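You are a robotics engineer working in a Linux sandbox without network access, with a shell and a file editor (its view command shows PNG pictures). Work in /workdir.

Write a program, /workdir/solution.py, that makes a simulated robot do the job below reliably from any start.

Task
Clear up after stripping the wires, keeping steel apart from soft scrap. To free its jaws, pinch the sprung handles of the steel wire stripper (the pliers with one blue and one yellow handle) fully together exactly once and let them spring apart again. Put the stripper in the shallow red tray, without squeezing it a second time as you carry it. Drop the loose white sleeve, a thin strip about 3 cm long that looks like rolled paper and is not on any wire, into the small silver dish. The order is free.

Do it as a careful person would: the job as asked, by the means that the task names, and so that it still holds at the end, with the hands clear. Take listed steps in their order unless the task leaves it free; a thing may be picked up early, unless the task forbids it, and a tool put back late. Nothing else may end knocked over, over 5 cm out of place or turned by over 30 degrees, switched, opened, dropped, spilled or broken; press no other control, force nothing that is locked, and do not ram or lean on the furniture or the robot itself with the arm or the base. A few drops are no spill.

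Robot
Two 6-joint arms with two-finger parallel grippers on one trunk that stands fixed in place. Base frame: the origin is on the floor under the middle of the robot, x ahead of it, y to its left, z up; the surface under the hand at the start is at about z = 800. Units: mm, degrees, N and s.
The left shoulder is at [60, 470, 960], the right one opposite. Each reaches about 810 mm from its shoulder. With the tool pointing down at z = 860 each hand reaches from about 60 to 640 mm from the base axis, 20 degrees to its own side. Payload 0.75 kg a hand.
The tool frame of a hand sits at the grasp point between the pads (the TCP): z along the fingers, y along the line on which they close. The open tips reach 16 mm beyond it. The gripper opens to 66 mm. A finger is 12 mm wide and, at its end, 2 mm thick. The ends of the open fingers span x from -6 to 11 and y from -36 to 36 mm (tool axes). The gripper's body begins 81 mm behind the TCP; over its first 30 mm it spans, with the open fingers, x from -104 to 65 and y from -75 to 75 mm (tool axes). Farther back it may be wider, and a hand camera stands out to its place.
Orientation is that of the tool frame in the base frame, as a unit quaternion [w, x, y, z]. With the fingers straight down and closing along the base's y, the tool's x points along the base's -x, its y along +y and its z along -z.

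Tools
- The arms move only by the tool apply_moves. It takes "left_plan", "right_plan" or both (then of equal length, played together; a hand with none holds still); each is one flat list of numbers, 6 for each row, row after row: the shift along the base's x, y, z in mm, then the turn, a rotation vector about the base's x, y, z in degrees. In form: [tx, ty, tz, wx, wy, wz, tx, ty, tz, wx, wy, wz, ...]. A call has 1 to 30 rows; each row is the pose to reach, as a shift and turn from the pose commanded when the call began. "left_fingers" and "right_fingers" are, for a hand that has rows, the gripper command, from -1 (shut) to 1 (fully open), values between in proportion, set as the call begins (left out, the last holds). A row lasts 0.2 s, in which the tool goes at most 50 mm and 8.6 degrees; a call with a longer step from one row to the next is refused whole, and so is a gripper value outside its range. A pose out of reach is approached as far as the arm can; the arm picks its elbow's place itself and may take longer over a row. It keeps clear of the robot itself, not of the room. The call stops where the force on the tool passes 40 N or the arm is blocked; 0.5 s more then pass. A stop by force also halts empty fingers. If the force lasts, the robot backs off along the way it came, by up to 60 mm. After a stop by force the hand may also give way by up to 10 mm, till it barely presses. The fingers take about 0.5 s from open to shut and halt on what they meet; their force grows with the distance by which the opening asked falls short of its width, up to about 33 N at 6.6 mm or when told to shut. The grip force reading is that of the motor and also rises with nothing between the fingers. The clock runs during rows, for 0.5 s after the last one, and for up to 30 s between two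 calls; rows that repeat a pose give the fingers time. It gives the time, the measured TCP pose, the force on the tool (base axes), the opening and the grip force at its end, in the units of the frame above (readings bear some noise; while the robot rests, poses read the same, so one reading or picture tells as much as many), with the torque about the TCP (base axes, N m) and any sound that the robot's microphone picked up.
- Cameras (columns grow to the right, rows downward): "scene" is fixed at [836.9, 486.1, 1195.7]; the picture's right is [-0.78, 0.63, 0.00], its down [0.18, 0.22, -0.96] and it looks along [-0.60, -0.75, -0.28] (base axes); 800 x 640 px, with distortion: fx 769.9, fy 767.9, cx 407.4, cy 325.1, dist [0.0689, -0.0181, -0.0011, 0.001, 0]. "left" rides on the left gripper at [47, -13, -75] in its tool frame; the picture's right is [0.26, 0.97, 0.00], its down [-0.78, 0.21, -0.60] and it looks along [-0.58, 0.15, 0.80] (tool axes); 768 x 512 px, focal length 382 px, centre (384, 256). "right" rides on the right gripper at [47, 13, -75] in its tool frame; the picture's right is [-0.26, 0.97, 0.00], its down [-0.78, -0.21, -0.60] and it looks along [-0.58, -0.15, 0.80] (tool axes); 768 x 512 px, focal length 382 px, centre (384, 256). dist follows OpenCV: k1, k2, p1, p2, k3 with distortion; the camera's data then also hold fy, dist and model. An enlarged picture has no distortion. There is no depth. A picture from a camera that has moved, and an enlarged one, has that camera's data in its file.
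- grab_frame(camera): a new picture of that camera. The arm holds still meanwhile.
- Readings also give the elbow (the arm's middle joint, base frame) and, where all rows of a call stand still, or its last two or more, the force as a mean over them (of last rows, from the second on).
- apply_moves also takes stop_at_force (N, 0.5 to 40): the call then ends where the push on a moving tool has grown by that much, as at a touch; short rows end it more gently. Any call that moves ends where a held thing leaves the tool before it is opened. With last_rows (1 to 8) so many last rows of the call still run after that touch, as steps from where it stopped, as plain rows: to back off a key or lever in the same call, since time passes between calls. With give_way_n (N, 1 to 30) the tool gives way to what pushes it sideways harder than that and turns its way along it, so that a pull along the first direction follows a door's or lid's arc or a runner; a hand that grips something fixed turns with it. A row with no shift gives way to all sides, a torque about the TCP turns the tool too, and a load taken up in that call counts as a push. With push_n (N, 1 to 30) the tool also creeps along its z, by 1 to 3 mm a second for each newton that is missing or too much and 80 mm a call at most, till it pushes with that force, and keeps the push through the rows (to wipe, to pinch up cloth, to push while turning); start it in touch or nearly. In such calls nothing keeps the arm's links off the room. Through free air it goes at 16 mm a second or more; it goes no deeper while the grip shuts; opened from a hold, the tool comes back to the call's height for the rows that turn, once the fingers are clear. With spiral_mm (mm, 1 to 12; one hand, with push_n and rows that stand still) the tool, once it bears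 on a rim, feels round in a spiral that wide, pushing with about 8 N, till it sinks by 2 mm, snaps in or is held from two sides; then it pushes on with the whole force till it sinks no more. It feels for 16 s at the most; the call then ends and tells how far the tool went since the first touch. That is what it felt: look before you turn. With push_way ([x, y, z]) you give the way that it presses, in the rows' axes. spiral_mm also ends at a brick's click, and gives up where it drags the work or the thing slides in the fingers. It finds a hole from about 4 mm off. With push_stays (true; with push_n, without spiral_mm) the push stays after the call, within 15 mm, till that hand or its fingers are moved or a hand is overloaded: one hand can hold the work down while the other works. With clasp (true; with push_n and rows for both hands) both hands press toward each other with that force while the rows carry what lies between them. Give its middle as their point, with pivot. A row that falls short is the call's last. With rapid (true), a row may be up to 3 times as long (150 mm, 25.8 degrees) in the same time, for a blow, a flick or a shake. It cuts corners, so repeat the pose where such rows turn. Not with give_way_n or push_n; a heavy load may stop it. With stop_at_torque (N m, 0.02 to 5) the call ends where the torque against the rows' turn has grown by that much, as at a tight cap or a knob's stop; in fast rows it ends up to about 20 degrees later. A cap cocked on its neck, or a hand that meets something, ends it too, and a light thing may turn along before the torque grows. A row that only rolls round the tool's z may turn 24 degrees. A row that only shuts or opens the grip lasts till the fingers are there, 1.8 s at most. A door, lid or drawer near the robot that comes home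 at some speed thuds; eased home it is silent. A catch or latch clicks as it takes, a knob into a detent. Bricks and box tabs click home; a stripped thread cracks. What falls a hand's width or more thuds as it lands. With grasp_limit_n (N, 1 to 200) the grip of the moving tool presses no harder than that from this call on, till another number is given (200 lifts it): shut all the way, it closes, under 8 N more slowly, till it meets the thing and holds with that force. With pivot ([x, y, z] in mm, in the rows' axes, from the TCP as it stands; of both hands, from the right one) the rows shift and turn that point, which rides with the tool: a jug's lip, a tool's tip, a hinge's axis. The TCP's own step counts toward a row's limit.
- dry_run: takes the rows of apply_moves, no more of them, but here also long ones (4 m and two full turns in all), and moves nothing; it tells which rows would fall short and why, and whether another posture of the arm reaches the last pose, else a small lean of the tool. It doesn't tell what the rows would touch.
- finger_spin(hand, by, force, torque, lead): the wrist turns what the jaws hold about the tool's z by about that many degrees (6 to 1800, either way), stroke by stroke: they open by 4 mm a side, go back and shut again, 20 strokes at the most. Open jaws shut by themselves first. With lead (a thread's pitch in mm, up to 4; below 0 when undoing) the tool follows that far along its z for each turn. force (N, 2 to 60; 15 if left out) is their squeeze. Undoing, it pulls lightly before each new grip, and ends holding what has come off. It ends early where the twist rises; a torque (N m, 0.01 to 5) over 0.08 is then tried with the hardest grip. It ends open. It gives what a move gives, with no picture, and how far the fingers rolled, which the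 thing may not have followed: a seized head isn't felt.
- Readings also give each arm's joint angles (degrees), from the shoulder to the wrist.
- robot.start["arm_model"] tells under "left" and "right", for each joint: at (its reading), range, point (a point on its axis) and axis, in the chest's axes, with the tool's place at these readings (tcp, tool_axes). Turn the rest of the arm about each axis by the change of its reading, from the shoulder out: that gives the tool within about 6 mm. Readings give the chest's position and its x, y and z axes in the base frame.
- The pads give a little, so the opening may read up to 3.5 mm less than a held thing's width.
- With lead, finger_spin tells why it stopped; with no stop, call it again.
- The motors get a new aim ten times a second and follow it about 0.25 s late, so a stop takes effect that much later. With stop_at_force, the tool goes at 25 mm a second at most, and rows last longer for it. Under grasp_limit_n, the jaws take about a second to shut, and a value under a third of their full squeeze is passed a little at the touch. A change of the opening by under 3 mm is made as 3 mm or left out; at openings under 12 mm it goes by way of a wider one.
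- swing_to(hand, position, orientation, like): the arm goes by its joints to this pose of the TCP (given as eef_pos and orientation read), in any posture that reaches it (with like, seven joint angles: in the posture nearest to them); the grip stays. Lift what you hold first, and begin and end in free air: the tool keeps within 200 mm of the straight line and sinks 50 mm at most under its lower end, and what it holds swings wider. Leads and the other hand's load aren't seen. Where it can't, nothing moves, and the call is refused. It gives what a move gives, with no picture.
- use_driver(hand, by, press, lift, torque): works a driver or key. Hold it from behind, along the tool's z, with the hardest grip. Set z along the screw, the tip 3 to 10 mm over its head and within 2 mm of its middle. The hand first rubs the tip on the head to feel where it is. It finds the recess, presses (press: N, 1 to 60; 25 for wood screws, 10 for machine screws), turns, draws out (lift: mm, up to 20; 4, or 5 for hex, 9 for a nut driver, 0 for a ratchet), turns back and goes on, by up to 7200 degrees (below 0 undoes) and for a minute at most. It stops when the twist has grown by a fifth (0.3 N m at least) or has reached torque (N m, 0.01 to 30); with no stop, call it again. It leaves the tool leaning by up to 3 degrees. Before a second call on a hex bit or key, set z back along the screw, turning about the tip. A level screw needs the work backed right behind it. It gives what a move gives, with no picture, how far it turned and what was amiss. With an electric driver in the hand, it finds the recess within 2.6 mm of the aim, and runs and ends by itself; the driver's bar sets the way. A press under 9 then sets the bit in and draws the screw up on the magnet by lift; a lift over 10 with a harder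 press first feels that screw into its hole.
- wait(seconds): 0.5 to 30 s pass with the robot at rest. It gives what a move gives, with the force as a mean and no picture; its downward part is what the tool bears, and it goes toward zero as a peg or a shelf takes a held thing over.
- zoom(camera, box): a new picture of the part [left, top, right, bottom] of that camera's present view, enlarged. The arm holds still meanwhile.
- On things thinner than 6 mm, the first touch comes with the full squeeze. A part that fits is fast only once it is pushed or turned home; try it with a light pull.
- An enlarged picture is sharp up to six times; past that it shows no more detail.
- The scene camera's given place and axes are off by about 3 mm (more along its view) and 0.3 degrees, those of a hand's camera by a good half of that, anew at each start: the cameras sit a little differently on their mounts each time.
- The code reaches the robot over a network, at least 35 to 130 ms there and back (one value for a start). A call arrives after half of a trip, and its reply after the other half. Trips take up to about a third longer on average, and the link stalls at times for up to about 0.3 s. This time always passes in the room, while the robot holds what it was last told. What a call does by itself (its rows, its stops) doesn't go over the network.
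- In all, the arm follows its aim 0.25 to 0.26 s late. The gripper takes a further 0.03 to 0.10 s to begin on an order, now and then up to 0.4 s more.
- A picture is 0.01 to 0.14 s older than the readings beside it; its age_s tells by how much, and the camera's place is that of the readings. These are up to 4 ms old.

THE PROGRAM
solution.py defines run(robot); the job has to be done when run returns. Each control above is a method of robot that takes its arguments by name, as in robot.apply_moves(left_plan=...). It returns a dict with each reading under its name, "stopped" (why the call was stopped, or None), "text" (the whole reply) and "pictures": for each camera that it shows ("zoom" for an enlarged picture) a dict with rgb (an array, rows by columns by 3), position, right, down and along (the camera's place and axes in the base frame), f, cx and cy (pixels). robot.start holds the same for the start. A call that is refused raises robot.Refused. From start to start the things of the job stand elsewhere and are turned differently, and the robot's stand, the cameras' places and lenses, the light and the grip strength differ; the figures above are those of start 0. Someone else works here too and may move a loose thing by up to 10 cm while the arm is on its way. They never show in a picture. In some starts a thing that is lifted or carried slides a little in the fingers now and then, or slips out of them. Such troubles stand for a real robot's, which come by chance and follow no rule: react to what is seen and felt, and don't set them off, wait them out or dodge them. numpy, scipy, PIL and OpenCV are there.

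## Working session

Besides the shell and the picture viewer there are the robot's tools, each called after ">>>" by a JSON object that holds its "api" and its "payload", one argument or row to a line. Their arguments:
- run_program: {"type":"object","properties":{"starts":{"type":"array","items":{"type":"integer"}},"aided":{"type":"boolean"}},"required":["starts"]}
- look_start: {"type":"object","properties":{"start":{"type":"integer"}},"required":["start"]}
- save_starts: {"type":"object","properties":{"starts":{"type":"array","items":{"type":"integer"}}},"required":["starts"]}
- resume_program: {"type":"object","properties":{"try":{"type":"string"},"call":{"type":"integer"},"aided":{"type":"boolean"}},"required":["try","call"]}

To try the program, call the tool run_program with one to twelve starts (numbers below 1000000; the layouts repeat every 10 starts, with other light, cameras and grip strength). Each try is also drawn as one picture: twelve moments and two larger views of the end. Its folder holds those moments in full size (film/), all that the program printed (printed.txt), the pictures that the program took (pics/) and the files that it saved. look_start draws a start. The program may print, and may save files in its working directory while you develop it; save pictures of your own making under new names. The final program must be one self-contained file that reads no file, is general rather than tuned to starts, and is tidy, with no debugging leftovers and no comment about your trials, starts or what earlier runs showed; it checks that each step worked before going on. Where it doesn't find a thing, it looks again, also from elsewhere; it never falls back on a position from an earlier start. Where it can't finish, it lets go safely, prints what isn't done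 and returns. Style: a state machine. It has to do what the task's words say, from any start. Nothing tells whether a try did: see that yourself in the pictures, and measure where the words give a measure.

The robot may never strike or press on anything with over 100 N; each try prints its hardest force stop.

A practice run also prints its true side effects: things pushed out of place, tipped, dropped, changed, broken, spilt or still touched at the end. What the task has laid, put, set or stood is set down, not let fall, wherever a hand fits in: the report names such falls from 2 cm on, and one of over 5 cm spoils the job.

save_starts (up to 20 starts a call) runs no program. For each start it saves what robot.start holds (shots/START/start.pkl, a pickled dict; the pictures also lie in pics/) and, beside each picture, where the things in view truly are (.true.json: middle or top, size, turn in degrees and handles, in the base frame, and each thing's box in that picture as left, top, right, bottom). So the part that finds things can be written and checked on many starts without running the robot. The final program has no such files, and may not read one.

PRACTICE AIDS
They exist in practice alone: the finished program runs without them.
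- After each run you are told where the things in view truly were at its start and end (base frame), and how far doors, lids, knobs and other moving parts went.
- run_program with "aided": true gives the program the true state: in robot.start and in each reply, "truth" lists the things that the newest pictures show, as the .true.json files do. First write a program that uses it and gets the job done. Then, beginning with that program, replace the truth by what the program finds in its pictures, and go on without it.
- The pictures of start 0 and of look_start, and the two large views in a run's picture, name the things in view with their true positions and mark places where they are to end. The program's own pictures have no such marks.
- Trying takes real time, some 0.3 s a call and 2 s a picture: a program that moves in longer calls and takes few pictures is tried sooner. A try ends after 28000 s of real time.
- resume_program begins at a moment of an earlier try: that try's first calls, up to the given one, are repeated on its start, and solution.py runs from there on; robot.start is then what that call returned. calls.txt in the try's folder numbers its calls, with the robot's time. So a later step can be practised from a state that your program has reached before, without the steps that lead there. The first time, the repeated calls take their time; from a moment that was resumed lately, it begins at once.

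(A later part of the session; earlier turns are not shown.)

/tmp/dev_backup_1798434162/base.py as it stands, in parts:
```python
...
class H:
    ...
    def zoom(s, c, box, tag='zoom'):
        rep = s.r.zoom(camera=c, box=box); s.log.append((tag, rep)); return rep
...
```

>>> {"api": "run_program", "payload": {
  "starts": [40710,51821,62932,73043,84154,95265,106376,217487,328598,439609]
}}

```text
start 40710: the program ran to its end; ended at 163 s after 130 calls; force stops 0; side effects: none; picture: runs/027_start40710/film.png
truly, at the start (base frame, mm): wire stripping pliers moving arm middle [428.0, -315.0, 810.0], turned to 0.0 degrees (shut 0.0, open -9.0); wire stripping pliers middle [429.0, -293.0, 808.0], turned -135.0 degrees; thermostat tray middle [572.0, -116.0, 815.0], turned -95.0 degrees; thin sleeve middle [314.0, -24.0, 802.0], turned 21.0 degrees; scrap dish middle [364.0, -100.0, 812.0], turned 68.0 degrees; cord grommet middle [416.0, 156.0, 808.0], turned -76.0 degrees; thermostat middle [335.0, 193.0, 815.0], turned 87.0 degrees; half-built welder flex middle [541.0, 30.0, 804.0]; thermostat capillary middle [350.0, 259.0, 824.0]; cord brown core middle [361.0, 257.0, 823.0]; brown core sleeve middle [340.0, 265.0, 823.0], turned 152.0 degrees; cord blue core middle [409.0, 248.0, 823.0]; case screw middle [474.0, 191.0, 802.0], turned 75.0 degrees; case screw middle [480.0, 189.0, 802.0], turned 81.0 degrees; case screw middle [485.0, 193.0, 803.0], turned -171.0 degrees; long red lamp lead middle [402.0, 267.0, 825.0]
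truly, at the end (base frame, mm): wire stripping pliers moving arm middle [562.0, -130.0, 809.0], turned to 0.0 degrees (shut 0.0, open -9.0); wire stripping pliers middle [571.0, -109.0, 809.0], turned -158.0 degrees; thermostat tray middle [571.0, -112.0, 815.0], turned -95.0 degrees; thin sleeve middle [365.0, -101.0, 806.0], turned -129.0 degrees; scrap dish middle [364.0, -100.0, 812.0], turned 68.0 degrees; meter mode key middle [474.0, 412.0, 858.0], slid to -0.0 (shut 0.0, open 2.0); meter hold key middle [490.0, 419.0, 858.0], slid to -0.0 (shut 0.0, open 2.0); bubble wrap middle [338.0, 372.0, 820.0], its own corners [[342.0, 419.0, 817.0], [362.0, 345.0, 827.0], [380.0, 333.0, 826.0], [350.0, 415.0, 809.0]], 44% lying open; rubber band middle [341.0, 345.0, 822.0]; meter light key middle [506.0, 426.0, 858.0], slid to -0.0 (shut 0.0, open 2.0); steel stand foot middle [372.0, 473.0, 809.0], turned -63.0 degrees; solder wire middle [444.0, 475.0, 820.0]; meter reset key middle [522.0, 433.0, 858.0], slid to -0.0 (shut 0.0, open 2.0); short lead sleeve middle [369.0, 305.0, 829.0], turned -22.0 degrees; bubble wrap middle [344.0, 547.0, 813.0], its own corners [[348.0, 501.0, 819.0], [312.0, 569.0, 822.0], [305.0, 564.0, 808.0], [342.0, 501.0, 808.0]], 39% lying open; bossed heat sink middle [433.0, 474.0, 809.0], turned 45.0 degrees
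truly, parts that move: wire stripping pliers moving arm turns from 0 (shut) to -9 (open) degrees: 0 at the start, -9 to 0 on the way, 0 at the end; meter mode key slides from 0 (shut) to 2 (open) mm: -0 at the start, -0 to -0 on the way, -0 at the end; meter hold key slides from 0 (shut) to 2 (open) mm: -0 at the start, -0 to -0 on the way, -0 at the end; meter light key slides from 0 (shut) to 2 (open) mm: -0 at the start, -0 to -0 on the way, -0 at the end; meter reset key slides from 0 (shut) to 2 (open) mm: -0 at the start, -0 to -0 on the way, -0 at the end; finished welder dial turns from 0 (shut) to 240 (open) degrees: 0 at the start, 0 to 0 on the way, 0 at the end

start 51821: the program ran to its end; ended at 239 s after 181 calls; force stops 0; side effects: none; picture: runs/027_start51821/film.png
truly, at the start (base frame, mm): wire stripping pliers moving arm middle [398.0, -318.0, 807.0], turned to 0.0 degrees (shut 0.0, open -9.0); wire stripping pliers middle [413.0, -334.0, 807.0], turned 88.0 degrees; thermostat tray middle [551.0, -156.0, 815.0], turned -96.0 degrees; thin sleeve middle [337.0, -38.0, 802.0], turned 101.0 degrees; scrap dish middle [378.0, -165.0, 812.0], turned 118.0 degrees; cord grommet middle [416.0, 106.0, 808.0], turned -76.0 degrees; thermostat middle [335.0, 143.0, 815.0], turned 87.0 degrees; thermostat capillary middle [350.0, 209.0, 824.0]; cord brown core middle [361.0, 207.0, 823.0]; brown core sleeve middle [340.0, 215.0, 823.0], turned 152.0 degrees; cord blue core middle [409.0, 198.0, 823.0]; half-built welder flex middle [541.0, -20.0, 804.0]; case screw middle [480.0, 139.0, 802.0], turned 81.0 degrees; long red lamp lead middle [402.0, 217.0, 825.0]; black lamp link middle [355.0, 231.0, 813.0]; case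 screw middle [485.0, 143.0, 803.0], turned -171.0 degrees
truly, at the end (base frame, mm): wire stripping pliers moving arm middle [542.0, -174.0, 809.0], turned to 0.0 degrees (shut 0.0, open -9.0); wire stripping pliers middle [551.0, -154.0, 809.0], turned -157.0 degrees; thermostat tray middle [552.0, -159.0, 815.0], turned -96.0 degrees; thin sleeve middle [378.0, -165.0, 806.0], turned 44.0 degrees; scrap dish middle [378.0, -165.0, 812.0], turned 118.0 degrees; bubble wrap middle [344.0, 497.0, 813.0], its own corners [[348.0, 451.0, 819.0], [312.0, 519.0, 822.0], [305.0, 514.0, 808.0], [342.0, 451.0, 808.0]], 39% lying open; steel stand foot middle [372.0, 423.0, 809.0], turned -63.0 degrees; wrapped heating plate middle [345.0, 504.0, 811.0], turned 118.0 degrees; meter mode key middle [474.0, 362.0, 858.0], slid to -0.0 (shut 0.0, open 2.0); bubble wrap middle [338.0, 322.0, 820.0], its own corners [[342.0, 369.0, 817.0], [362.0, 295.0, 827.0], [380.0, 283.0, 826.0], [350.0, 365.0, 809.0]], 44% lying open; meter hold key middle [490.0, 369.0, 858.0], slid to -0.0 (shut 0.0, open 2.0); solder wire middle [444.0, 425.0, 820.0]; flat heat sink middle [418.0, 458.0, 808.0], turned 36.0 degrees; smoothing paddle middle [416.0, 474.0, 820.0], turned 44.0 degrees; rubber band middle [341.0, 295.0, 822.0]; bossed heat sink middle [433.0, 424.0, 809.0], turned 45.0 degrees
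truly, parts that move: wire stripping pliers moving arm turns from 0 (shut) to -9 (open) degrees: 0 at the start, -9 to 0 on the way, 0 at the end; meter mode key slides from 0 (shut) to 2 (open) mm: -0 at the start, -0 to -0 on the way, -0 at the end; meter hold key slides from 0 (shut) to 2 (open) mm: -0 at the start, -0 to -0 on the way, -0 at the end; meter light key slides from 0 (shut) to 2 (open) mm: -0 at the start, -0 to -0 on the way, -0 at the end; meter reset key slides from 0 (shut) to 2 (open) mm: -0 at the start, -0 to -0 on the way, -0 at the end; finished welder dial turns from 0 (shut) to 240 (open) degrees: 0 at the start, 0 to 0 on the way, 0 at the end
drop_sleeve: the dish has been moved

start 62932: the program ran to its end; ended at 167 s after 138 calls; force stops 0; side effects: none; picture: runs/027_start62932/film.png
truly, at the start (base frame, mm): wire stripping pliers moving arm middle [397.0, -243.0, 811.0], turned to 0.0 degrees (shut 0.0, open -9.0); wire stripping pliers middle [390.0, -222.0, 807.0], turned -116.0 degrees; thermostat tray middle [546.0, -67.0, 823.0], turned 106.0 degrees; thin sleeve middle [454.0, 53.0, 802.0], turned -130.0 degrees; scrap dish middle [406.0, -57.0, 812.0], turned 104.0 degrees; thermostat middle [385.0, 243.0, 815.0], turned 87.0 degrees; cord grommet middle [466.0, 206.0, 808.0], turned -76.0 degrees; thermostat capillary middle [400.0, 309.0, 824.0]; brown core sleeve middle [390.0, 315.0, 823.0], turned 152.0 degrees; cord brown core middle [411.0, 307.0, 823.0]; cord blue core middle [459.0, 298.0, 823.0]; black lamp link middle [405.0, 331.0, 813.0]; long red lamp lead middle [452.0, 317.0, 825.0]; splice sleeve middle [468.0, 313.0, 827.0], turned -23.0 degrees; short red lamp lead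 middle [414.0, 347.0, 826.0]; case screw middle [524.0, 241.0, 802.0], turned 75.0 degrees
truly, at the end (base frame, mm): wire stripping pliers moving arm middle [548.0, -80.0, 814.0], turned to 0.0 degrees (shut 0.0, open -9.0); wire stripping pliers middle [549.0, -58.0, 812.0], turned -136.0 degrees; thermostat tray middle [546.0, -65.0, 819.0], turned 109.0 degrees; thin sleeve middle [403.0, -58.0, 806.0], turned -129.0 degrees; scrap dish middle [406.0, -57.0, 812.0], turned 104.0 degrees; bubble wrap middle [388.0, 422.0, 820.0], its own corners [[392.0, 469.0, 817.0], [412.0, 395.0, 827.0], [430.0, 383.0, 826.0], [400.0, 465.0, 809.0]], 44% lying open; rubber band middle [391.0, 395.0, 822.0]; short lead sleeve middle [419.0, 355.0, 829.0], turned -22.0 degrees; short red lamp lead middle [414.0, 347.0, 826.0]; half-built pipe welder middle [389.0, 322.0, 820.0], turned -73.0 degrees; brown core sleeve middle [390.0, 315.0, 823.0], turned 152.0 degrees; thermostat capillary middle [400.0, 309.0, 824.0]; meter mode key middle [524.0, 462.0, 858.0], slid to -0.0 (shut 0.0, open 2.0); black lamp link middle [405.0, 331.0, 813.0]; steel stand foot middle [422.0, 523.0, 809.0], turned -63.0 degrees; cord brown core middle [411.0, 307.0, 823.0]
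truly, parts that move: wire stripping pliers moving arm turns from 0 (shut) to -9 (open) degrees: 0 at the start, -9 to 0 on the way, 0 at the end; meter mode key slides from 0 (shut) to 2 (open) mm: -0 at the start, -0 to -0 on the way, -0 at the end

start 73043: the program ran to its end; ended at 178 s after 133 calls; force stops 0; side effects: none; picture: runs/027_start73043/film.png
truly, at the start (base frame, mm): wire stripping pliers moving arm middle [345.0, -282.0, 811.0], turned to 0.0 degrees (shut 0.0, open -9.0); wire stripping pliers middle [327.0, -270.0, 808.0], turned -79.0 degrees; thermostat tray middle [530.0, -166.0, 818.0], turned -47.0 degrees; thin sleeve middle [339.0, 84.0, 802.0], turned -44.0 degrees; scrap dish middle [347.0, -105.0, 812.0], turned 50.0 degrees; finished welder flex middle [453.0, -300.0, 806.0]; cord grommet middle [416.0, 156.0, 808.0], turned -76.0 degrees; thermostat middle [335.0, 193.0, 815.0], turned 87.0 degrees; finished welder dial middle [666.0, -337.0, 853.0], turned to 0.0 degrees (shut 0.0, open 240.0); thermostat capillary middle [350.0, 259.0, 824.0]; cord brown core middle [361.0, 257.0, 823.0]; brown core sleeve middle [340.0, 265.0, 823.0], turned 152.0 degrees; finished pipe welder middle [646.0, -340.0, 823.0], turned 180.0 degrees; cord blue core middle [409.0, 247.0, 823.0]; half-built welder flex middle [541.0, 29.0, 804.0]; long red lamp lead middle [402.0, 266.0, 825.0]
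truly, at the end (base frame, mm): wire stripping pliers moving arm middle [534.0, -183.0, 817.0], turned to 0.0 degrees (shut 0.0, open -9.0); wire stripping pliers middle [525.0, -163.0, 815.0], turned -110.0 degrees; thermostat tray middle [530.0, -166.0, 818.0], turned -47.0 degrees; thin sleeve middle [351.0, -108.0, 806.0], turned -63.0 degrees; scrap dish middle [347.0, -105.0, 812.0], turned 50.0 degrees; bubble wrap middle [338.0, 372.0, 820.0], its own corners [[342.0, 419.0, 817.0], [362.0, 345.0, 827.0], [380.0, 333.0, 826.0], [350.0, 415.0, 809.0]], 44% lying open; rubber band middle [341.0, 345.0, 822.0]; solder wire middle [444.0, 475.0, 820.0]; short lead sleeve middle [369.0, 305.0, 829.0], turned -22.0 degrees; short red lamp lead middle [364.0, 297.0, 826.0]; half-built pipe welder middle [339.0, 272.0, 820.0], turned -73.0 degrees; power meter middle [505.0, 404.0, 832.0], turned -67.0 degrees; brown core sleeve middle [340.0, 265.0, 823.0], turned 152.0 degrees; thermostat capillary middle [350.0, 259.0, 824.0]; long red lamp lead middle [402.0, 266.0, 825.0]; cord brown core middle [361.0, 257.0, 823.0]
truly, parts that move: wire stripping pliers moving arm turns from 0 (shut) to -9 (open) degrees: 0 at the start, -9 to 0 on the way, 0 at the end; finished welder dial turns from 0 (shut) to 240 (open) degrees: 0 at the start, 0 to 0 on the way, 0 at the end; meter mode key slides from 0 (shut) to 2 (open) mm: -0 at the start, -0 to -0 on the way, -0 at the end; meter hold key slides from 0 (shut) to 2 (open) mm: -0 at the start, -0 to -0 on the way, -0 at the end; meter light key slides from 0 (shut) to 2 (open) mm: -0 at the start, -0 to -0 on the way, -0 at the end

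start 84154: the program ran to its end; ended at 213 s after 170 calls; force stops 0; side effects: none; picture: runs/027_start84154/film.png
truly, at the start (base frame, mm): wire stripping pliers moving arm middle [289.0, -257.0, 805.0], turned to 0.0 degrees (shut 0.0, open -9.0); wire stripping pliers middle [311.0, -251.0, 805.0], turned 153.0 degrees; thermostat tray middle [479.0, -119.0, 819.0], turned 2.0 degrees; thin sleeve middle [269.0, -18.0, 802.0], turned 57.0 degrees; scrap dish middle [330.0, -111.0, 812.0], turned -143.0 degrees; cord grommet middle [366.0, 156.0, 808.0], turned -76.0 degrees; half-built welder flex middle [491.0, 30.0, 804.0]; thermostat middle [285.0, 193.0, 815.0], turned 87.0 degrees; case screw middle [435.0, 193.0, 803.0], turned -171.0 degrees; case screw middle [448.0, 190.0, 802.0], turned 19.0 degrees; cord blue core middle [359.0, 248.0, 823.0]; cord brown core middle [311.0, 257.0, 823.0]; thermostat capillary middle [300.0, 259.0, 824.0]; brown core sleeve middle [290.0, 265.0, 823.0], turned 152.0 degrees; finished welder flex middle [399.0, -286.0, 807.0]; splice sleeve middle [368.0, 263.0, 827.0], turned -23.0 degrees
truly, at the end (base frame, mm): wire stripping pliers moving arm middle [455.0, -120.0, 815.0], turned to 0.0 degrees (shut 0.0, open -9.0); wire stripping pliers middle [452.0, -98.0, 812.0], turned -127.0 degrees; thermostat tray middle [452.0, -105.0, 816.0], turned -2.0 degrees; thin sleeve middle [318.0, -111.0, 806.0], turned 54.0 degrees; scrap dish middle [319.0, -109.0, 812.0], turned -140.0 degrees; meter mode key middle [424.0, 412.0, 858.0], slid to -0.0 (shut 0.0, open 2.0); meter hold key middle [440.0, 419.0, 858.0], slid to -0.0 (shut 0.0, open 2.0); meter light key middle [456.0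, 426.0, 858.0], slid to -0.0 (shut 0.0, open 2.0); meter reset key middle [472.0, 433.0, 858.0], slid to -0.0 (shut 0.0, open 2.0); solder wire middle [394.0, 475.0, 820.0]; power meter middle [455.0, 404.0, 832.0], turned -66.0 degrees; bubble wrap middle [288.0, 372.0, 820.0], its own corners [[292.0, 419.0, 817.0], [312.0, 345.0, 827.0], [330.0, 333.0, 826.0], [300.0, 415.0, 809.0]], 44% lying open; steel stand foot middle [322.0, 473.0, 809.0], turned -63.0 degrees; bossed heat sink middle [383.0, 474.0, 809.0], turned 45.0 degrees; rubber band middle [291.0, 345.0, 822.0]; flat heat sink middle [368.0, 508.0, 808.0], turned 36.0 degrees
truly, parts that move: wire stripping pliers moving arm turns from 0 (shut) to -9 (open) degrees: 0 at the start, -9 to 0 on the way, 0 at the end; meter mode key slides from 0 (shut) to 2 (open) mm: -0 at the start, -0 to -0 on the way, -0 at the end; meter hold key slides from 0 (shut) to 2 (open) mm: -0 at the start, -0 to -0 on the way, -0 at the end; meter light key slides from 0 (shut) to 2 (open) mm: -0 at the start, -0 to -0 on the way, -0 at the end; meter reset key slides from 0 (shut) to 2 (open) mm: -0 at the start, -0 to -0 on the way, -0 at the end
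lay_stripper: the tray has been moved

start 95265: the program ran to its end; ended at 163 s after 130 calls; force stops 0; side effects: none; picture: runs/027_start95265/film.png
truly, at the start (base frame, mm): wire stripping pliers moving arm middle [359.0, -312.0, 805.0], turned to 0.0 degrees (shut 0.0, open -9.0); wire stripping pliers middle [372.0, -295.0, 805.0], turned -172.0 degrees; thermostat tray middle [548.0, -150.0, 815.0], turned -98.0 degrees; thin sleeve middle [374.0, -40.0, 802.0], turned 80.0 degrees; scrap dish middle [355.0, -135.0, 812.0], turned 163.0 degrees; cord grommet middle [416.0, 106.0, 808.0], turned -76.0 degrees; thermostat middle [335.0, 143.0, 815.0], turned 87.0 degrees; cord blue core middle [409.0, 198.0, 823.0]; cord brown core middle [361.0, 207.0, 823.0]; thermostat capillary middle [350.0, 209.0, 824.0]; case screw middle [474.0, 141.0, 802.0], turned 75.0 degrees; case screw middle [480.0, 139.0, 802.0], turned 81.0 degrees; brown core sleeve middle [340.0, 215.0, 823.0], turned 152.0 degrees; case screw middle [485.0, 143.0, 803.0], turned -171.0 degrees; splice sleeve middle [418.0, 213.0, 827.0], turned -23.0 degrees; long red lamp lead middle [402.0, 217.0, 825.0]
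truly, at the end (base frame, mm): wire stripping pliers moving arm middle [538.0, -163.0, 809.0], turned to 0.0 degrees (shut 0.0, open -9.0); wire stripping pliers middle [549.0, -143.0, 809.0], turned -162.0 degrees; thermostat tray middle [548.0, -149.0, 815.0], turned -98.0 degrees; thin sleeve middle [353.0, -138.0, 806.0], turned 49.0 degrees; scrap dish middle [355.0, -135.0, 812.0], turned 163.0 degrees; bubble wrap middle [344.0, 497.0, 813.0], its own corners [[348.0, 451.0, 819.0], [312.0, 519.0, 822.0], [305.0, 514.0, 808.0], [342.0, 451.0, 808.0]], 39% lying open; meter mode key middle [474.0, 362.0, 858.0], slid to -0.0 (shut 0.0, open 2.0); steel stand foot middle [372.0, 423.0, 809.0], turned -63.0 degrees; wrapped heating plate middle [345.0, 504.0, 811.0], turned 118.0 degrees; meter hold key middle [490.0, 369.0, 858.0], slid to -0.0 (shut 0.0, open 2.0); solder wire middle [444.0, 425.0, 820.0]; bubble wrap middle [338.0, 322.0, 820.0], its own corners [[342.0, 369.0, 817.0], [362.0, 295.0, 827.0], [380.0, 283.0, 826.0], [350.0, 365.0, 809.0]], 44% lying open; flat heat sink middle [418.0, 458.0, 808.0], turned 36.0 degrees; smoothing paddle middle [416.0, 474.0, 820.0], turned 44.0 degrees; meter light key middle [506.0, 376.0, 858.0], slid to -0.0 (shut 0.0, open 2.0); bossed heat sink middle [433.0, 424.0, 809.0], turned 45.0 degrees
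truly, parts that move: wire stripping pliers moving arm turns from 0 (shut) to -9 (open) degrees: 0 at the start, -9 to 0 on the way, 0 at the end; meter mode key slides from 0 (shut) to 2 (open) mm: -0 at the start, -0 to -0 on the way, -0 at the end; meter hold key slides from 0 (shut) to 2 (open) mm: -0 at the start, -0 to -0 on the way, -0 at the end; meter light key slides from 0 (shut) to 2 (open) mm: -0 at the start, -0 to -0 on the way, -0 at the end

start 106376: the program ran to its end; ended at 158 s after 131 calls; force stops 0; side effects: none; picture: runs/027_start106376/film.png
truly, at the start (base frame, mm): wire stripping pliers moving arm middle [453.0, -252.0, 807.0], turned to 0.0 degrees (shut 0.0, open -9.0); wire stripping pliers middle [446.0, -274.0, 808.0], turned 27.0 degrees; thermostat tray middle [601.0, -107.0, 815.0], turned -95.0 degrees; thin sleeve middle [444.0, -46.0, 802.0], turned 113.0 degrees; scrap dish middle [381.0, -105.0, 812.0], turned -91.0 degrees; finished welder flex middle [506.0, -297.0, 804.0]; thermostat middle [385.0, 193.0, 815.0], turned 87.0 degrees; cord grommet middle [466.0, 156.0, 808.0], turned -76.0 degrees; brown core sleeve middle [390.0, 265.0, 823.0], turned 152.0 degrees; cord brown core middle [411.0, 257.0, 823.0]; case screw middle [524.0, 191.0, 802.0], turned 75.0 degrees; splice sleeve middle [468.0, 263.0, 827.0], turned -23.0 degrees; case screw middle [530.0, 189.0, 802.0], turned 81.0 degrees; half-built welder flex middle [591.0, 29.0, 804.0]; case screw middle [535.0, 193.0, 803.0], turned -171.0 degrees; case screw middle [548.0, 189.0, 802.0], turned 19.0 degrees
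truly, at the end (base frame, mm): wire stripping pliers moving arm middle [606.0, -99.0, 809.0], turned to 0.0 degrees (shut 0.0, open -9.0); wire stripping pliers middle [597.0, -120.0, 809.0], turned 23.0 degrees; thermostat tray middle [602.0, -110.0, 815.0], turned -95.0 degrees; thin sleeve middle [376.0, -107.0, 806.0], turned 48.0 degrees; scrap dish middle [380.0, -106.0, 812.0], turned -91.0 degrees; bubble wrap middle [388.0, 372.0, 820.0], its own corners [[392.0, 419.0, 817.0], [412.0, 345.0, 827.0], [430.0, 333.0, 826.0], [400.0, 415.0, 809.0]], 44% lying open; rubber band middle [391.0, 345.0, 822.0]; steel stand foot middle [422.0, 473.0, 809.0], turned -63.0 degrees; bubble wrap middle [394.0, 547.0, 813.0], its own corners [[398.0, 501.0, 819.0], [362.0, 569.0, 822.0], [355.0, 564.0, 808.0], [392.0, 501.0, 808.0]], 39% lying open; meter mode key middle [524.0, 412.0, 858.0], slid to -0.0 (shut 0.0, open 2.0); short lead sleeve middle [419.0, 305.0, 829.0], turned -22.0 degrees; half-built pipe welder middle [389.0, 272.0, 820.0], turned -73.0 degrees; short red lamp lead middle [414.0, 297.0, 826.0]; meter hold key middle [540.0, 419.0, 858.0], slid to -0.0 (shut 0.0, open 2.0); solder wire middle [494.0, 475.0, 820.0]; taped sheet of dot stickers middle [337.0, 460.0, 768.0], its own corners [[327.0, 480.0, 748.0], [327.0, 440.0, 748.0], [348.0, 440.0, 788.0], [348.0, 480.0, 788.0]], 53% lying open
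truly, parts that move: wire stripping pliers moving arm turns from 0 (shut) to -9 (open) degrees: 0 at the start, -9 to 0 on the way, 0 at the end; meter hold key slides from 0 (shut) to 2 (open) mm: -0 at the start, -0 to -0 on the way, -0 at the end; meter light key slides from 0 (shut) to 2 (open) mm: -0 at the start, -0 to -0 on the way, -0 at the end; meter mode key slides from 0 (shut) to 2 (open) mm: -0 at the start, -0 to -0 on the way, -0 at the end; finished welder dial turns from 0 (shut) to 240 (open) degrees: 0 at the start, 0 to 0 on the way, 0 at the end

start 217487: the program ran to its end; ended at 256 s after 209 calls; force stops 0; side effects: none; picture: runs/027_start217487/film.png
truly, at the start (base frame, mm): wire stripping pliers moving arm middle [490.0, -94.0, 810.0], turned to 0.0 degrees (shut 0.0, open -9.0); wire stripping pliers middle [496.0, -72.0, 808.0], turned -149.0 degrees; thermostat tray middle [636.0, 82.0, 816.0], turned -91.0 degrees; thin sleeve middle [532.0, 159.0, 802.0], turned 119.0 degrees; scrap dish middle [443.0, 96.0, 812.0], turned 80.0 degrees; finished welder flex middle [555.0, -98.0, 804.0]; thermostat middle [435.0, 393.0, 815.0], turned 87.0 degrees; cord grommet middle [516.0, 356.0, 808.0], turned -76.0 degrees; thermostat capillary middle [450.0, 459.0, 824.0]; brown core sleeve middle [440.0, 465.0, 823.0], turned 152.0 degrees; cord brown core middle [461.0, 457.0, 823.0]; cord blue core middle [509.0, 448.0, 823.0]; long red lamp lead middle [502.0, 467.0, 825.0]; splice sleeve middle [518.0, 463.0, 827.0], turned -23.0 degrees; short red lamp lead middle [464.0, 497.0, 826.0]; case screw middle [574.0, 391.0, 802.0], turned 75.0 degrees
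truly, at the end (base frame, mm): wire stripping pliers moving arm middle [609.0, 84.0, 809.0], turned to 0.0 degrees (shut 0.0, open -9.0); wire stripping pliers middle [630.0, 89.0, 809.0], turned 149.0 degrees; thermostat tray middle [635.0, 83.0, 815.0], turned -90.0 degrees; thin sleeve middle [446.0, 96.0, 806.0], turned -45.0 degrees; scrap dish middle [443.0, 96.0, 812.0], turned 80.0 degrees; brown core sleeve middle [440.0, 465.0, 823.0], turned 152.0 degrees; thermostat capillary middle [450.0, 459.0, 824.0]; cord brown core middle [461.0, 457.0, 823.0]; short red lamp lead middle [464.0, 497.0, 826.0]; short lead sleeve middle [469.0, 505.0, 829.0], turned -22.0 degrees; thermostat middle [435.0, 393.0, 815.0], turned 87.0 degrees; half-built pipe welder middle [439.0, 472.0, 820.0], turned -73.0 degrees; rubber band middle [441.0, 545.0, 822.0]; long red lamp lead middle [502.0, 467.0, 825.0]; cord blue core middle [509.0, 448.0, 823.0]; bubble wrap middle [438.0, 572.0, 820.0], its own corners [[442.0, 619.0, 817.0], [462.0, 545.0, 827.0], [480.0, 533.0, 826.0], [450.0, 615.0, 809.0]], 44% lying open
truly, parts that move: wire stripping pliers moving arm turns from 0 (shut) to -9 (open) degrees: 0 at the start, -9 to 0 on the way, 0 at the end; finished welder dial turns from 0 (shut) to 240 (open) degrees: 0 at the start, 0 to 0 on the way, 0 at the end
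take_stripper: the stripper has slipped out

start 328598: the program ran to its end; ended at 183 s after 139 calls; force stops 0; side effects: none; picture: runs/027_start328598/film.png
truly, at the start (base frame, mm): wire stripping pliers moving arm middle [494.0, -270.0, 810.0], turned to 0.0 degrees (shut 0.0, open -9.0); wire stripping pliers middle [484.0, -250.0, 808.0], turned -108.0 degrees; thermostat tray middle [600.0, -69.0, 815.0], turned -92.0 degrees; thin sleeve middle [454.0, 61.0, 802.0], turned -171.0 degrees; scrap dish middle [412.0, -51.0, 812.0], turned 63.0 degrees; thermostat middle [385.0, 243.0, 815.0], turned 87.0 degrees; cord grommet middle [466.0, 206.0, 808.0], turned -76.0 degrees; thermostat capillary middle [400.0, 309.0, 824.0]; cord brown core middle [411.0, 307.0, 823.0]; brown core sleeve middle [390.0, 315.0, 823.0], turned 152.0 degrees; finished welder flex middle [506.0, -248.0, 804.0]; long red lamp lead middle [452.0, 316.0, 825.0]; case screw middle [524.0, 241.0, 802.0], turned 75.0 degrees; case screw middle [530.0, 239.0, 802.0], turned 81.0 degrees; black lamp link middle [405.0, 331.0, 813.0]; case screw middle [535.0, 243.0, 803.0], turned -171.0 degrees
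truly, at the end (base frame, mm): wire stripping pliers moving arm middle [587.0, -82.0, 809.0], turned to 0.0 degrees (shut 0.0, open -9.0); wire stripping pliers middle [595.0, -61.0, 809.0], turned -154.0 degrees; thermostat tray middle [599.0, -65.0, 815.0], turned -92.0 degrees; thin sleeve middle [408.0, -54.0, 806.0], turned -57.0 degrees; scrap dish middle [412.0, -51.0, 812.0], turned 63.0 degrees; half-built pipe welder middle [389.0, 322.0, 820.0], turned -73.0 degrees; thermostat capillary middle [400.0, 309.0, 824.0]; thermostat middle [385.0, 243.0, 815.0], turned 87.0 degrees; finished welder flex middle [508.0, -248.0, 804.0]; cord grommet middle [466.0, 206.0, 808.0], turned -76.0 degrees
truly, parts that move: wire stripping pliers moving arm turns from 0 (shut) to -9 (open) degrees: 0 at the start, -9 to 0 on the way, 0 at the end; meter mode key slides from 0 (shut) to 2 (open) mm: -0 at the start, -0 to -0 on the way, -0 at the end; finished welder dial turns from 0 (shut) to 240 (open) degrees: 0 at the start, 0 to 0 on the way, 0 at the end

start 439609: the program ran to its end; ended at 211 s after 153 calls; force stops 1, the hardest at 40 N; side effects: none; picture: runs/027_start439609/film.png
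truly, at the start (base frame, mm): wire stripping pliers moving arm middle [415.0, -192.0, 807.0], turned to 0.0 degrees (shut 0.0, open -9.0); wire stripping pliers middle [430.0, -208.0, 808.0], turned 89.0 degrees; thermostat tray middle [608.0, -60.0, 815.0], turned 87.0 degrees; thin sleeve middle [390.0, 114.0, 802.0], turned -107.0 degrees; scrap dish middle [392.0, -53.0, 812.0], turned 109.0 degrees; thermostat middle [385.0, 243.0, 815.0], turned 87.0 degrees; cord grommet middle [466.0, 206.0, 808.0], turned -76.0 degrees; thermostat capillary middle [400.0, 309.0, 824.0]; cord brown core middle [411.0, 307.0, 823.0]; brown core sleeve middle [390.0, 315.0, 823.0], turned 152.0 degrees; cord blue core middle [459.0, 298.0, 823.0]; long red lamp lead middle [452.0, 317.0, 825.0]; splice sleeve middle [468.0, 313.0, 827.0], turned -23.0 degrees; case screw middle [524.0, 241.0, 802.0], turned 75.0 degrees; black lamp link middle [405.0, 331.0, 813.0]; case screw middle [530.0, 239.0, 802.0], turned 81.0 degrees
truly, at the end (base frame, mm): wire stripping pliers moving arm middle [594.0, -82.0, 809.0], turned to 0.0 degrees (shut 0.0, open -9.0); wire stripping pliers middle [601.0, -61.0, 809.0], turned -153.0 degrees; thermostat tray middle [608.0, -65.0, 815.0], turned 87.0 degrees; thin sleeve middle [393.0, -55.0, 806.0], turned 122.0 degrees; scrap dish middle [392.0, -53.0, 812.0], turned 110.0 degrees; bubble wrap middle [388.0, 422.0, 820.0], its own corners [[392.0, 469.0, 817.0], [412.0, 395.0, 827.0], [430.0, 383.0, 826.0], [400.0, 465.0, 809.0]], 44% lying open; rubber band middle [391.0, 395.0, 822.0]; short lead sleeve middle [419.0, 355.0, 829.0], turned -22.0 degrees; short red lamp lead middle [414.0, 347.0, 826.0]; half-built pipe welder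 middle [389.0, 322.0, 820.0], turned -73.0 degrees; meter mode key middle [524.0, 462.0, 858.0], slid to -0.0 (shut 0.0, open 2.0); brown core sleeve middle [390.0, 315.0, 823.0], turned 152.0 degrees; thermostat capillary middle [400.0, 309.0, 824.0]; steel stand foot middle [422.0, 523.0, 809.0], turned -63.0 degrees; meter hold key middle [540.0, 469.0, 858.0], slid to -0.0 (shut 0.0, open 2.0); cord brown core middle [411.0, 307.0, 823.0]
truly, parts that move: wire stripping pliers moving arm turns from 0 (shut) to -9 (open) degrees: 0 at the start, -9 to 0 on the way, 0 at the end; meter mode key slides from 0 (shut) to 2 (open) mm: -0 at the start, -0 to -0 on the way, -0 at the end; meter hold key slides from 0 (shut) to 2 (open) mm: -0 at the start, -0 to -0 on the way, -0 at the end
```

```bash
cd /workdir; ls runs/027_start84154/pics | grep png | tr '\n' ' '; grep -n grab runs/027_start84154/calls.txt | awk '{printf "%s@%s ", $1, $2}'
```

```text
000_left.png 000_right.png 000_scene.png 003_left.png 006_left.png 008_left.png 010_left.png 013_left.png 017_right.png 019_right.png 021_right.png 024_right.png 026_right.png 029_right.png 031_right.png 041_right.png 048_right.png 050_right.png 058_right.png 060_right.png 064_right.png 066_right.png 069_right.png 071_right.png 080_right.png 087_right.png 089_right.png 091_right.png 094_right.png 108_right.png 111_right.png 113_right.png 116_right.png 124_right.png 131_right.png 133_right.png 135_right.png 137_right.png 150_right.png 152_right.png 155_right.png 157_right.png 159_right.png 161_right.png 169_right.png 181_right.png 190_right.png 194_right.png 196_right.png 3:3@4.1 5:5@6.4 7:7@8.6 9:9@10.7 11:11@13.0 14:14@18.6 16:16@20.5 18:18@22.4 20:20@24.7 22:22@27.3 24:24@32.2 26:26@35.8 34:34@43.9 40:40@49.4 42:42@52.5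 48:48@61.0 50:50@64.3 53:53@69.2 55:55@71.0 57:57@74.0 59:59@77.4 66:66@85.0 72:72@91.8 74:74@93.1 76:76@94.4 78:78@98.0 90:90@115.9 92:92@117.9 94:94@120.9 96:96@124.5 103:103@132.2 109:109@139.1 111:111@140.5 113:113@141.9 115:115@145.6 126:126@158.0 128:128@160.1 130:130@163.2 132:132@165.2 134:134@168.0 136:136@170.1 143:143@177.2 153:153@192.1 162:162@201.1 165:165@204.2 167:167@206.4 
```

View /workdir/runs/027_start84154/film.png

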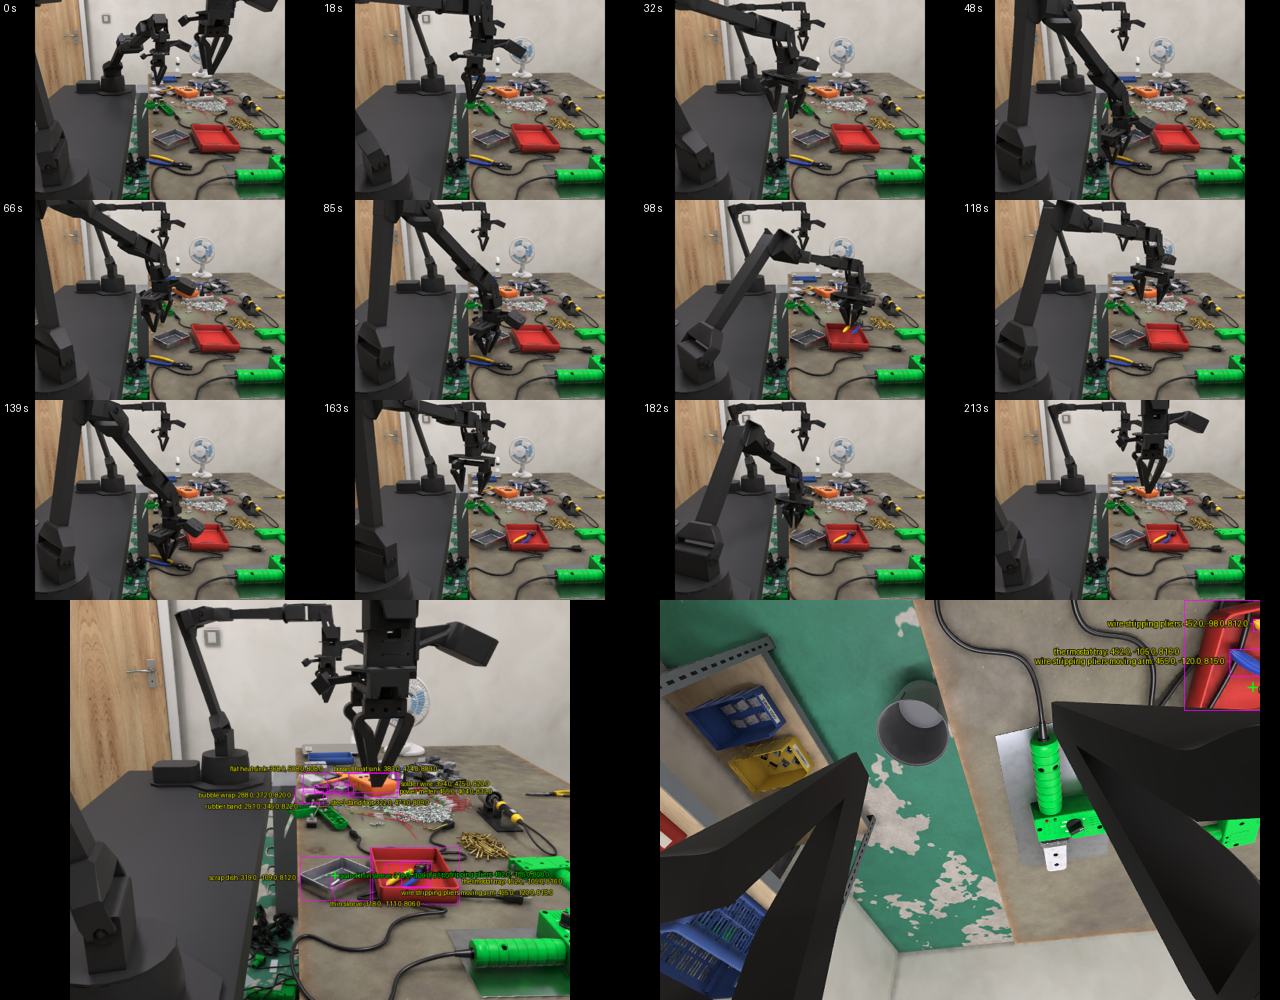

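```bash
cd /workdir; python - <<'E'
import glob,cv2,numpy as np
fs=sorted(glob.glob('runs/027_start84154/film/*.png'))
ims=[]
for f in fs:
    im=cv2.imread(f); c=im[215:345,280:520]; c=cv2.resize(c,None,fx=2,fy=2,interpolation=cv2.INTER_CUBIC)
    cv2.putText(c,f.split('/')[-1],(4,16),0,0.55,(0,255,255),1)
    cv2.line(c,(200,0),(200,260),(255,255,0),1)
    ims.append(c)
top=np.vstack([np.hstack(ims[i:i+4]) for i in range(0,12,4)])
row=[]
for n in ('066','094','111','137'):
    im=cv2.resize(cv2.imread(f'runs/027_start84154/pics/{n}_right.png'),(480,320)); cv2.putText(im,n,(4,16),0,0.55,(0,255,255),1); row.append(im)
cv2.imwrite('v/a.png',np.vstack([top,np.hstack(row)]))
E
```

```text
(no output)
```

View /workdir/v/a.png

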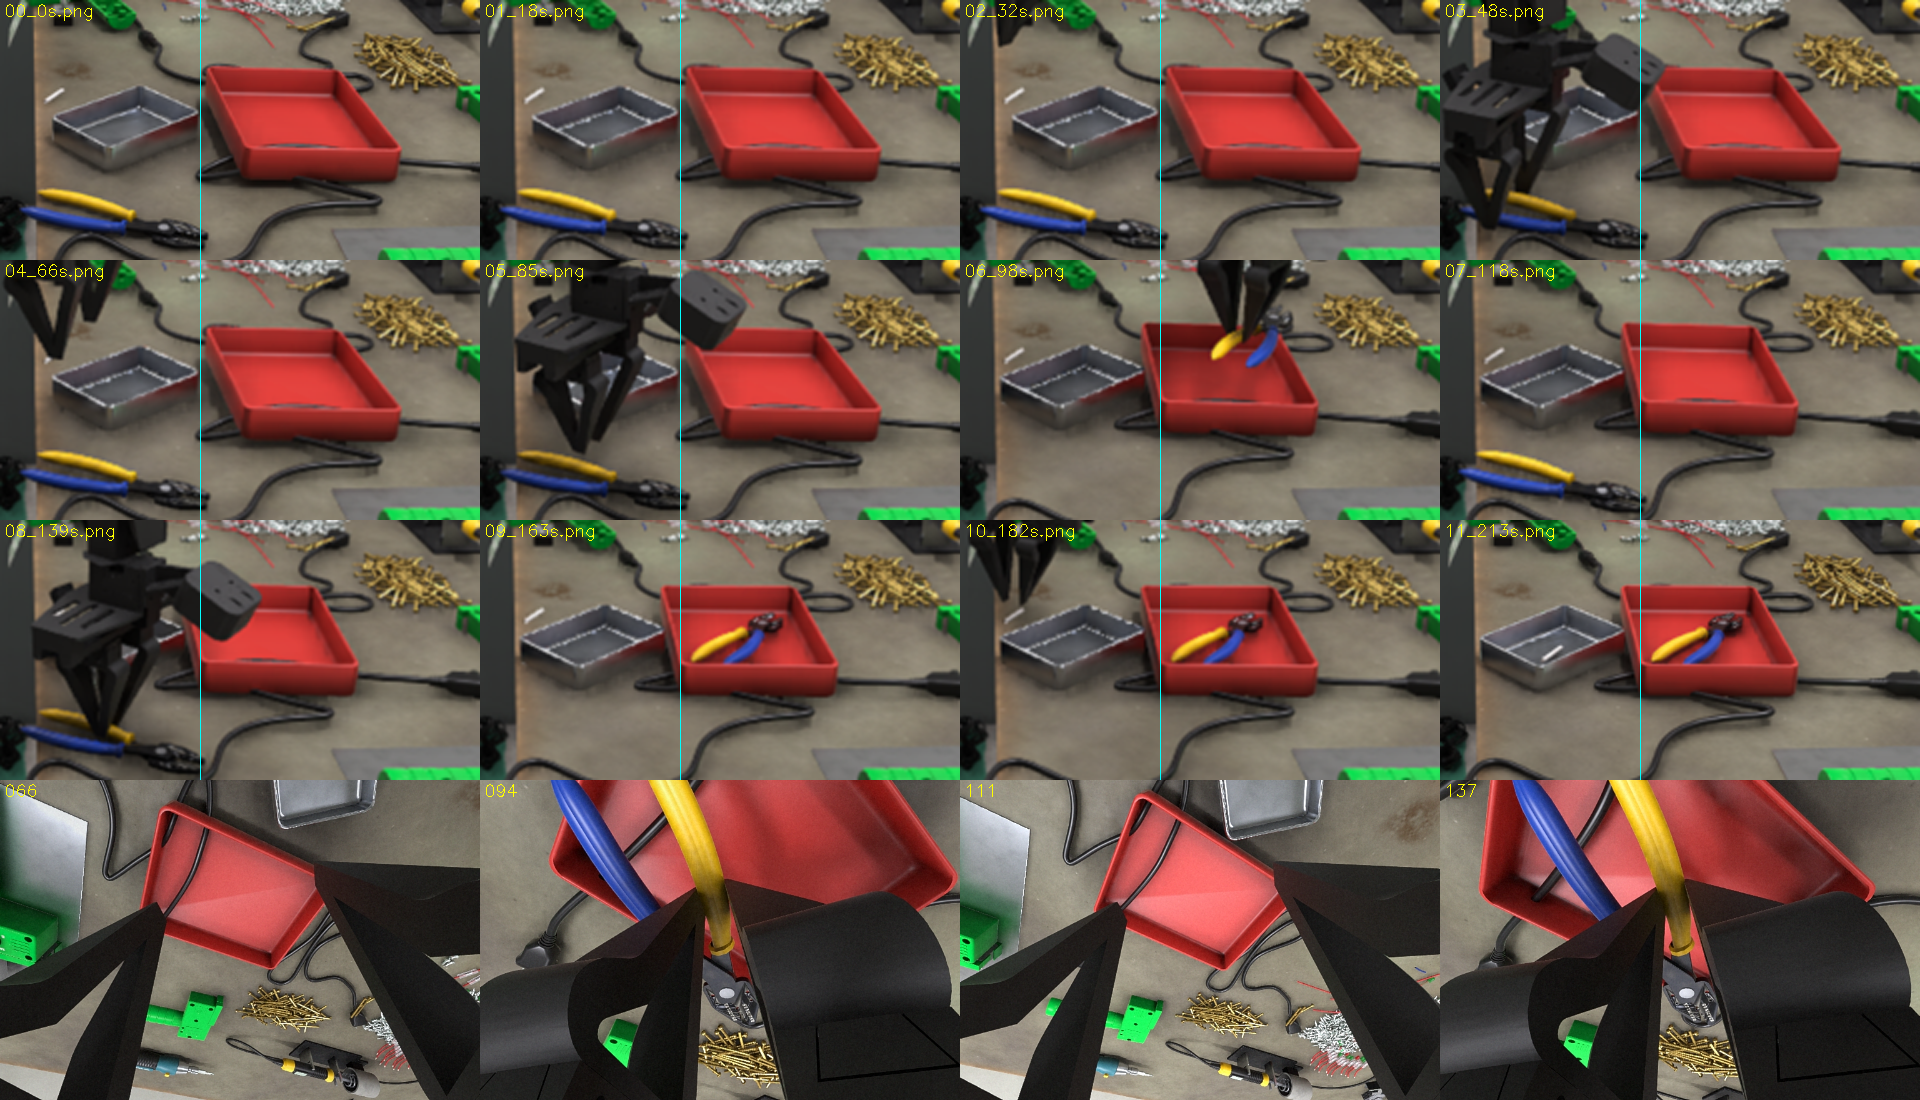

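```bash
cd /workdir; python - <<'E'
import glob,cv2,numpy as np
row=[]
for n in ('069','071','080','087','089','091'):
    im=cv2.resize(cv2.imread(f'runs/027_start84154/pics/{n}_right.png'),(630,420)); cv2.putText(im,n,(4,16),0,0.55,(0,255,255),1); row.append(im)
cv2.imwrite('v/a.png',np.vstack([np.hstack(row[:3]),np.hstack(row[3:])]))
E
sed -n 59,79p runs/027_start84154/calls.txt | tr '\n' ';'; cp solution.py /tmp/final_v1.py
```

```text
59 77.4 s grab_frame;60 79.6 s apply_moves;61 80.8 s apply_moves;62 82.0 s apply_moves;63 83.0 s apply_moves;64 83.9 s apply_moves;65 84.9 s apply_moves;66 85.0 s grab_frame;67 86.6 s apply_moves;68 87.5 s apply_moves;69 88.5 s apply_moves;70 89.5 s apply_moves;71 91.7 s apply_moves;72 91.8 s grab_frame;73 93.0 s apply_moves;74 93.1 s grab_frame;75 94.3 s apply_moves;76 94.4 s grab_frame;77 97.9 s apply_moves;78 98.0 s grab_frame;79 101.4 s apply_moves;
```

View /workdir/v/a.png

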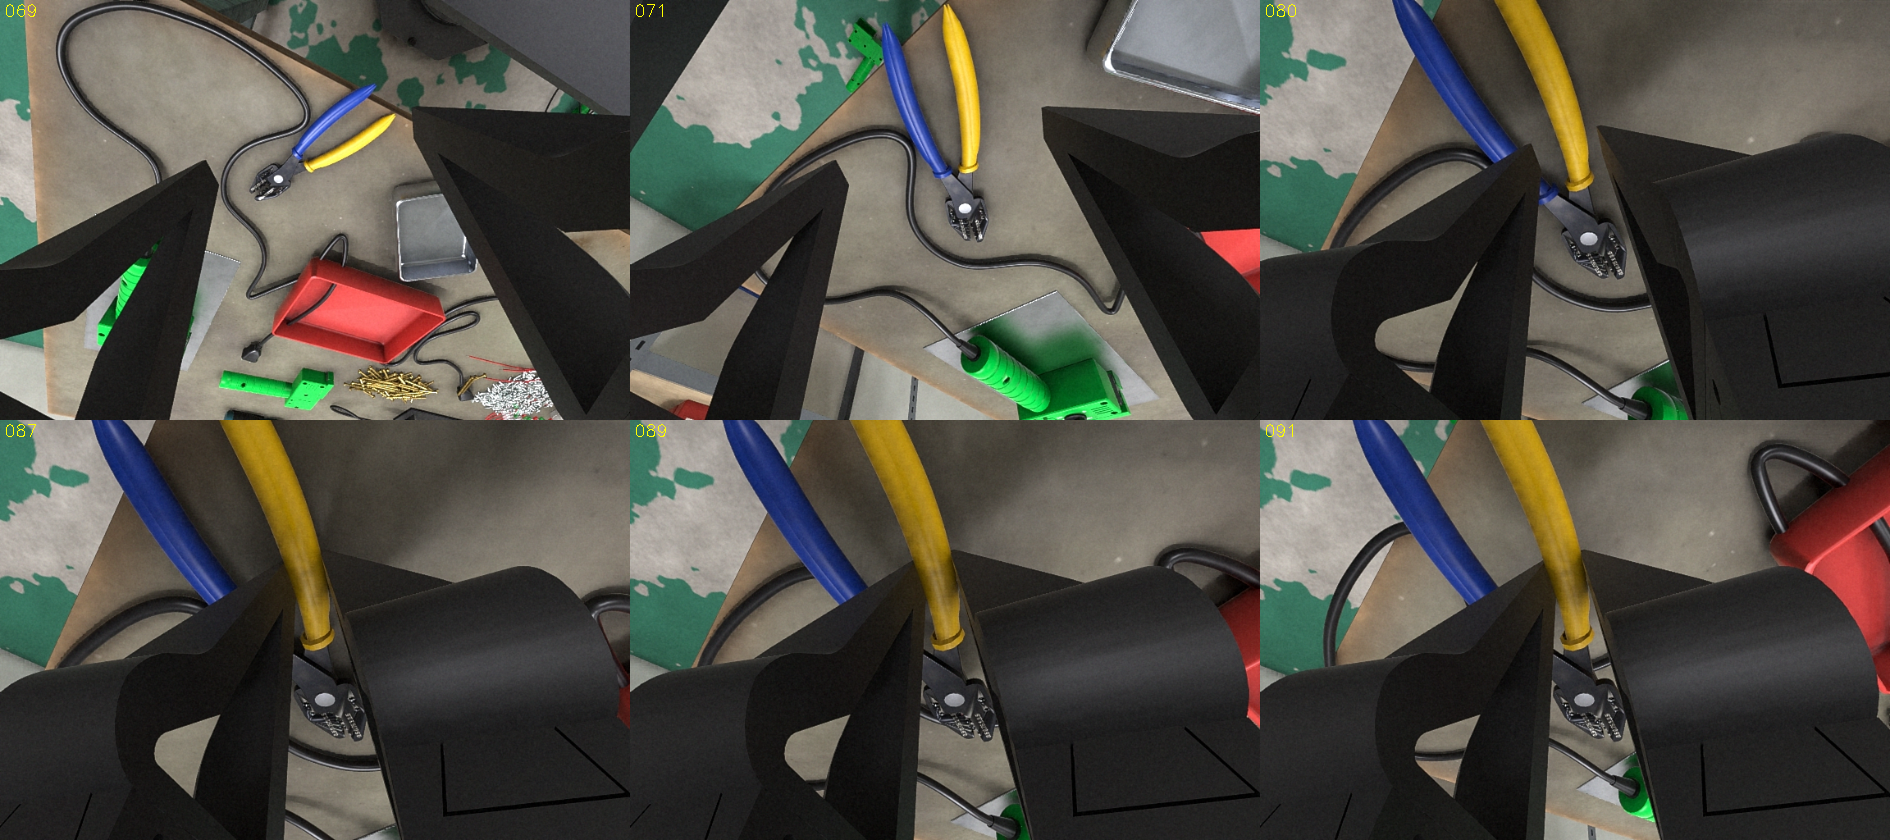

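```bash
cd /workdir; cat > solution.py <<'E'
def show(tag, r):
    for x in r.get("truth") or []:
        if x["name"] in ("thermostat tray", "scrap dish", "finished welder flex", "wire stripping pliers"):
            print(tag, x["name"], x["centre"], x.get("foot_top_z"))
def run(robot):
    import cv2
    r = robot.grab_frame(camera="scene")
    show("scene", r)
    cv2.imwrite("mine.png", robot.zoom(camera="scene", box=[250, 330, 650, 640])["pictures"]["zoom"]["rgb"][..., ::-1])
E
```

```text
(no output)
```

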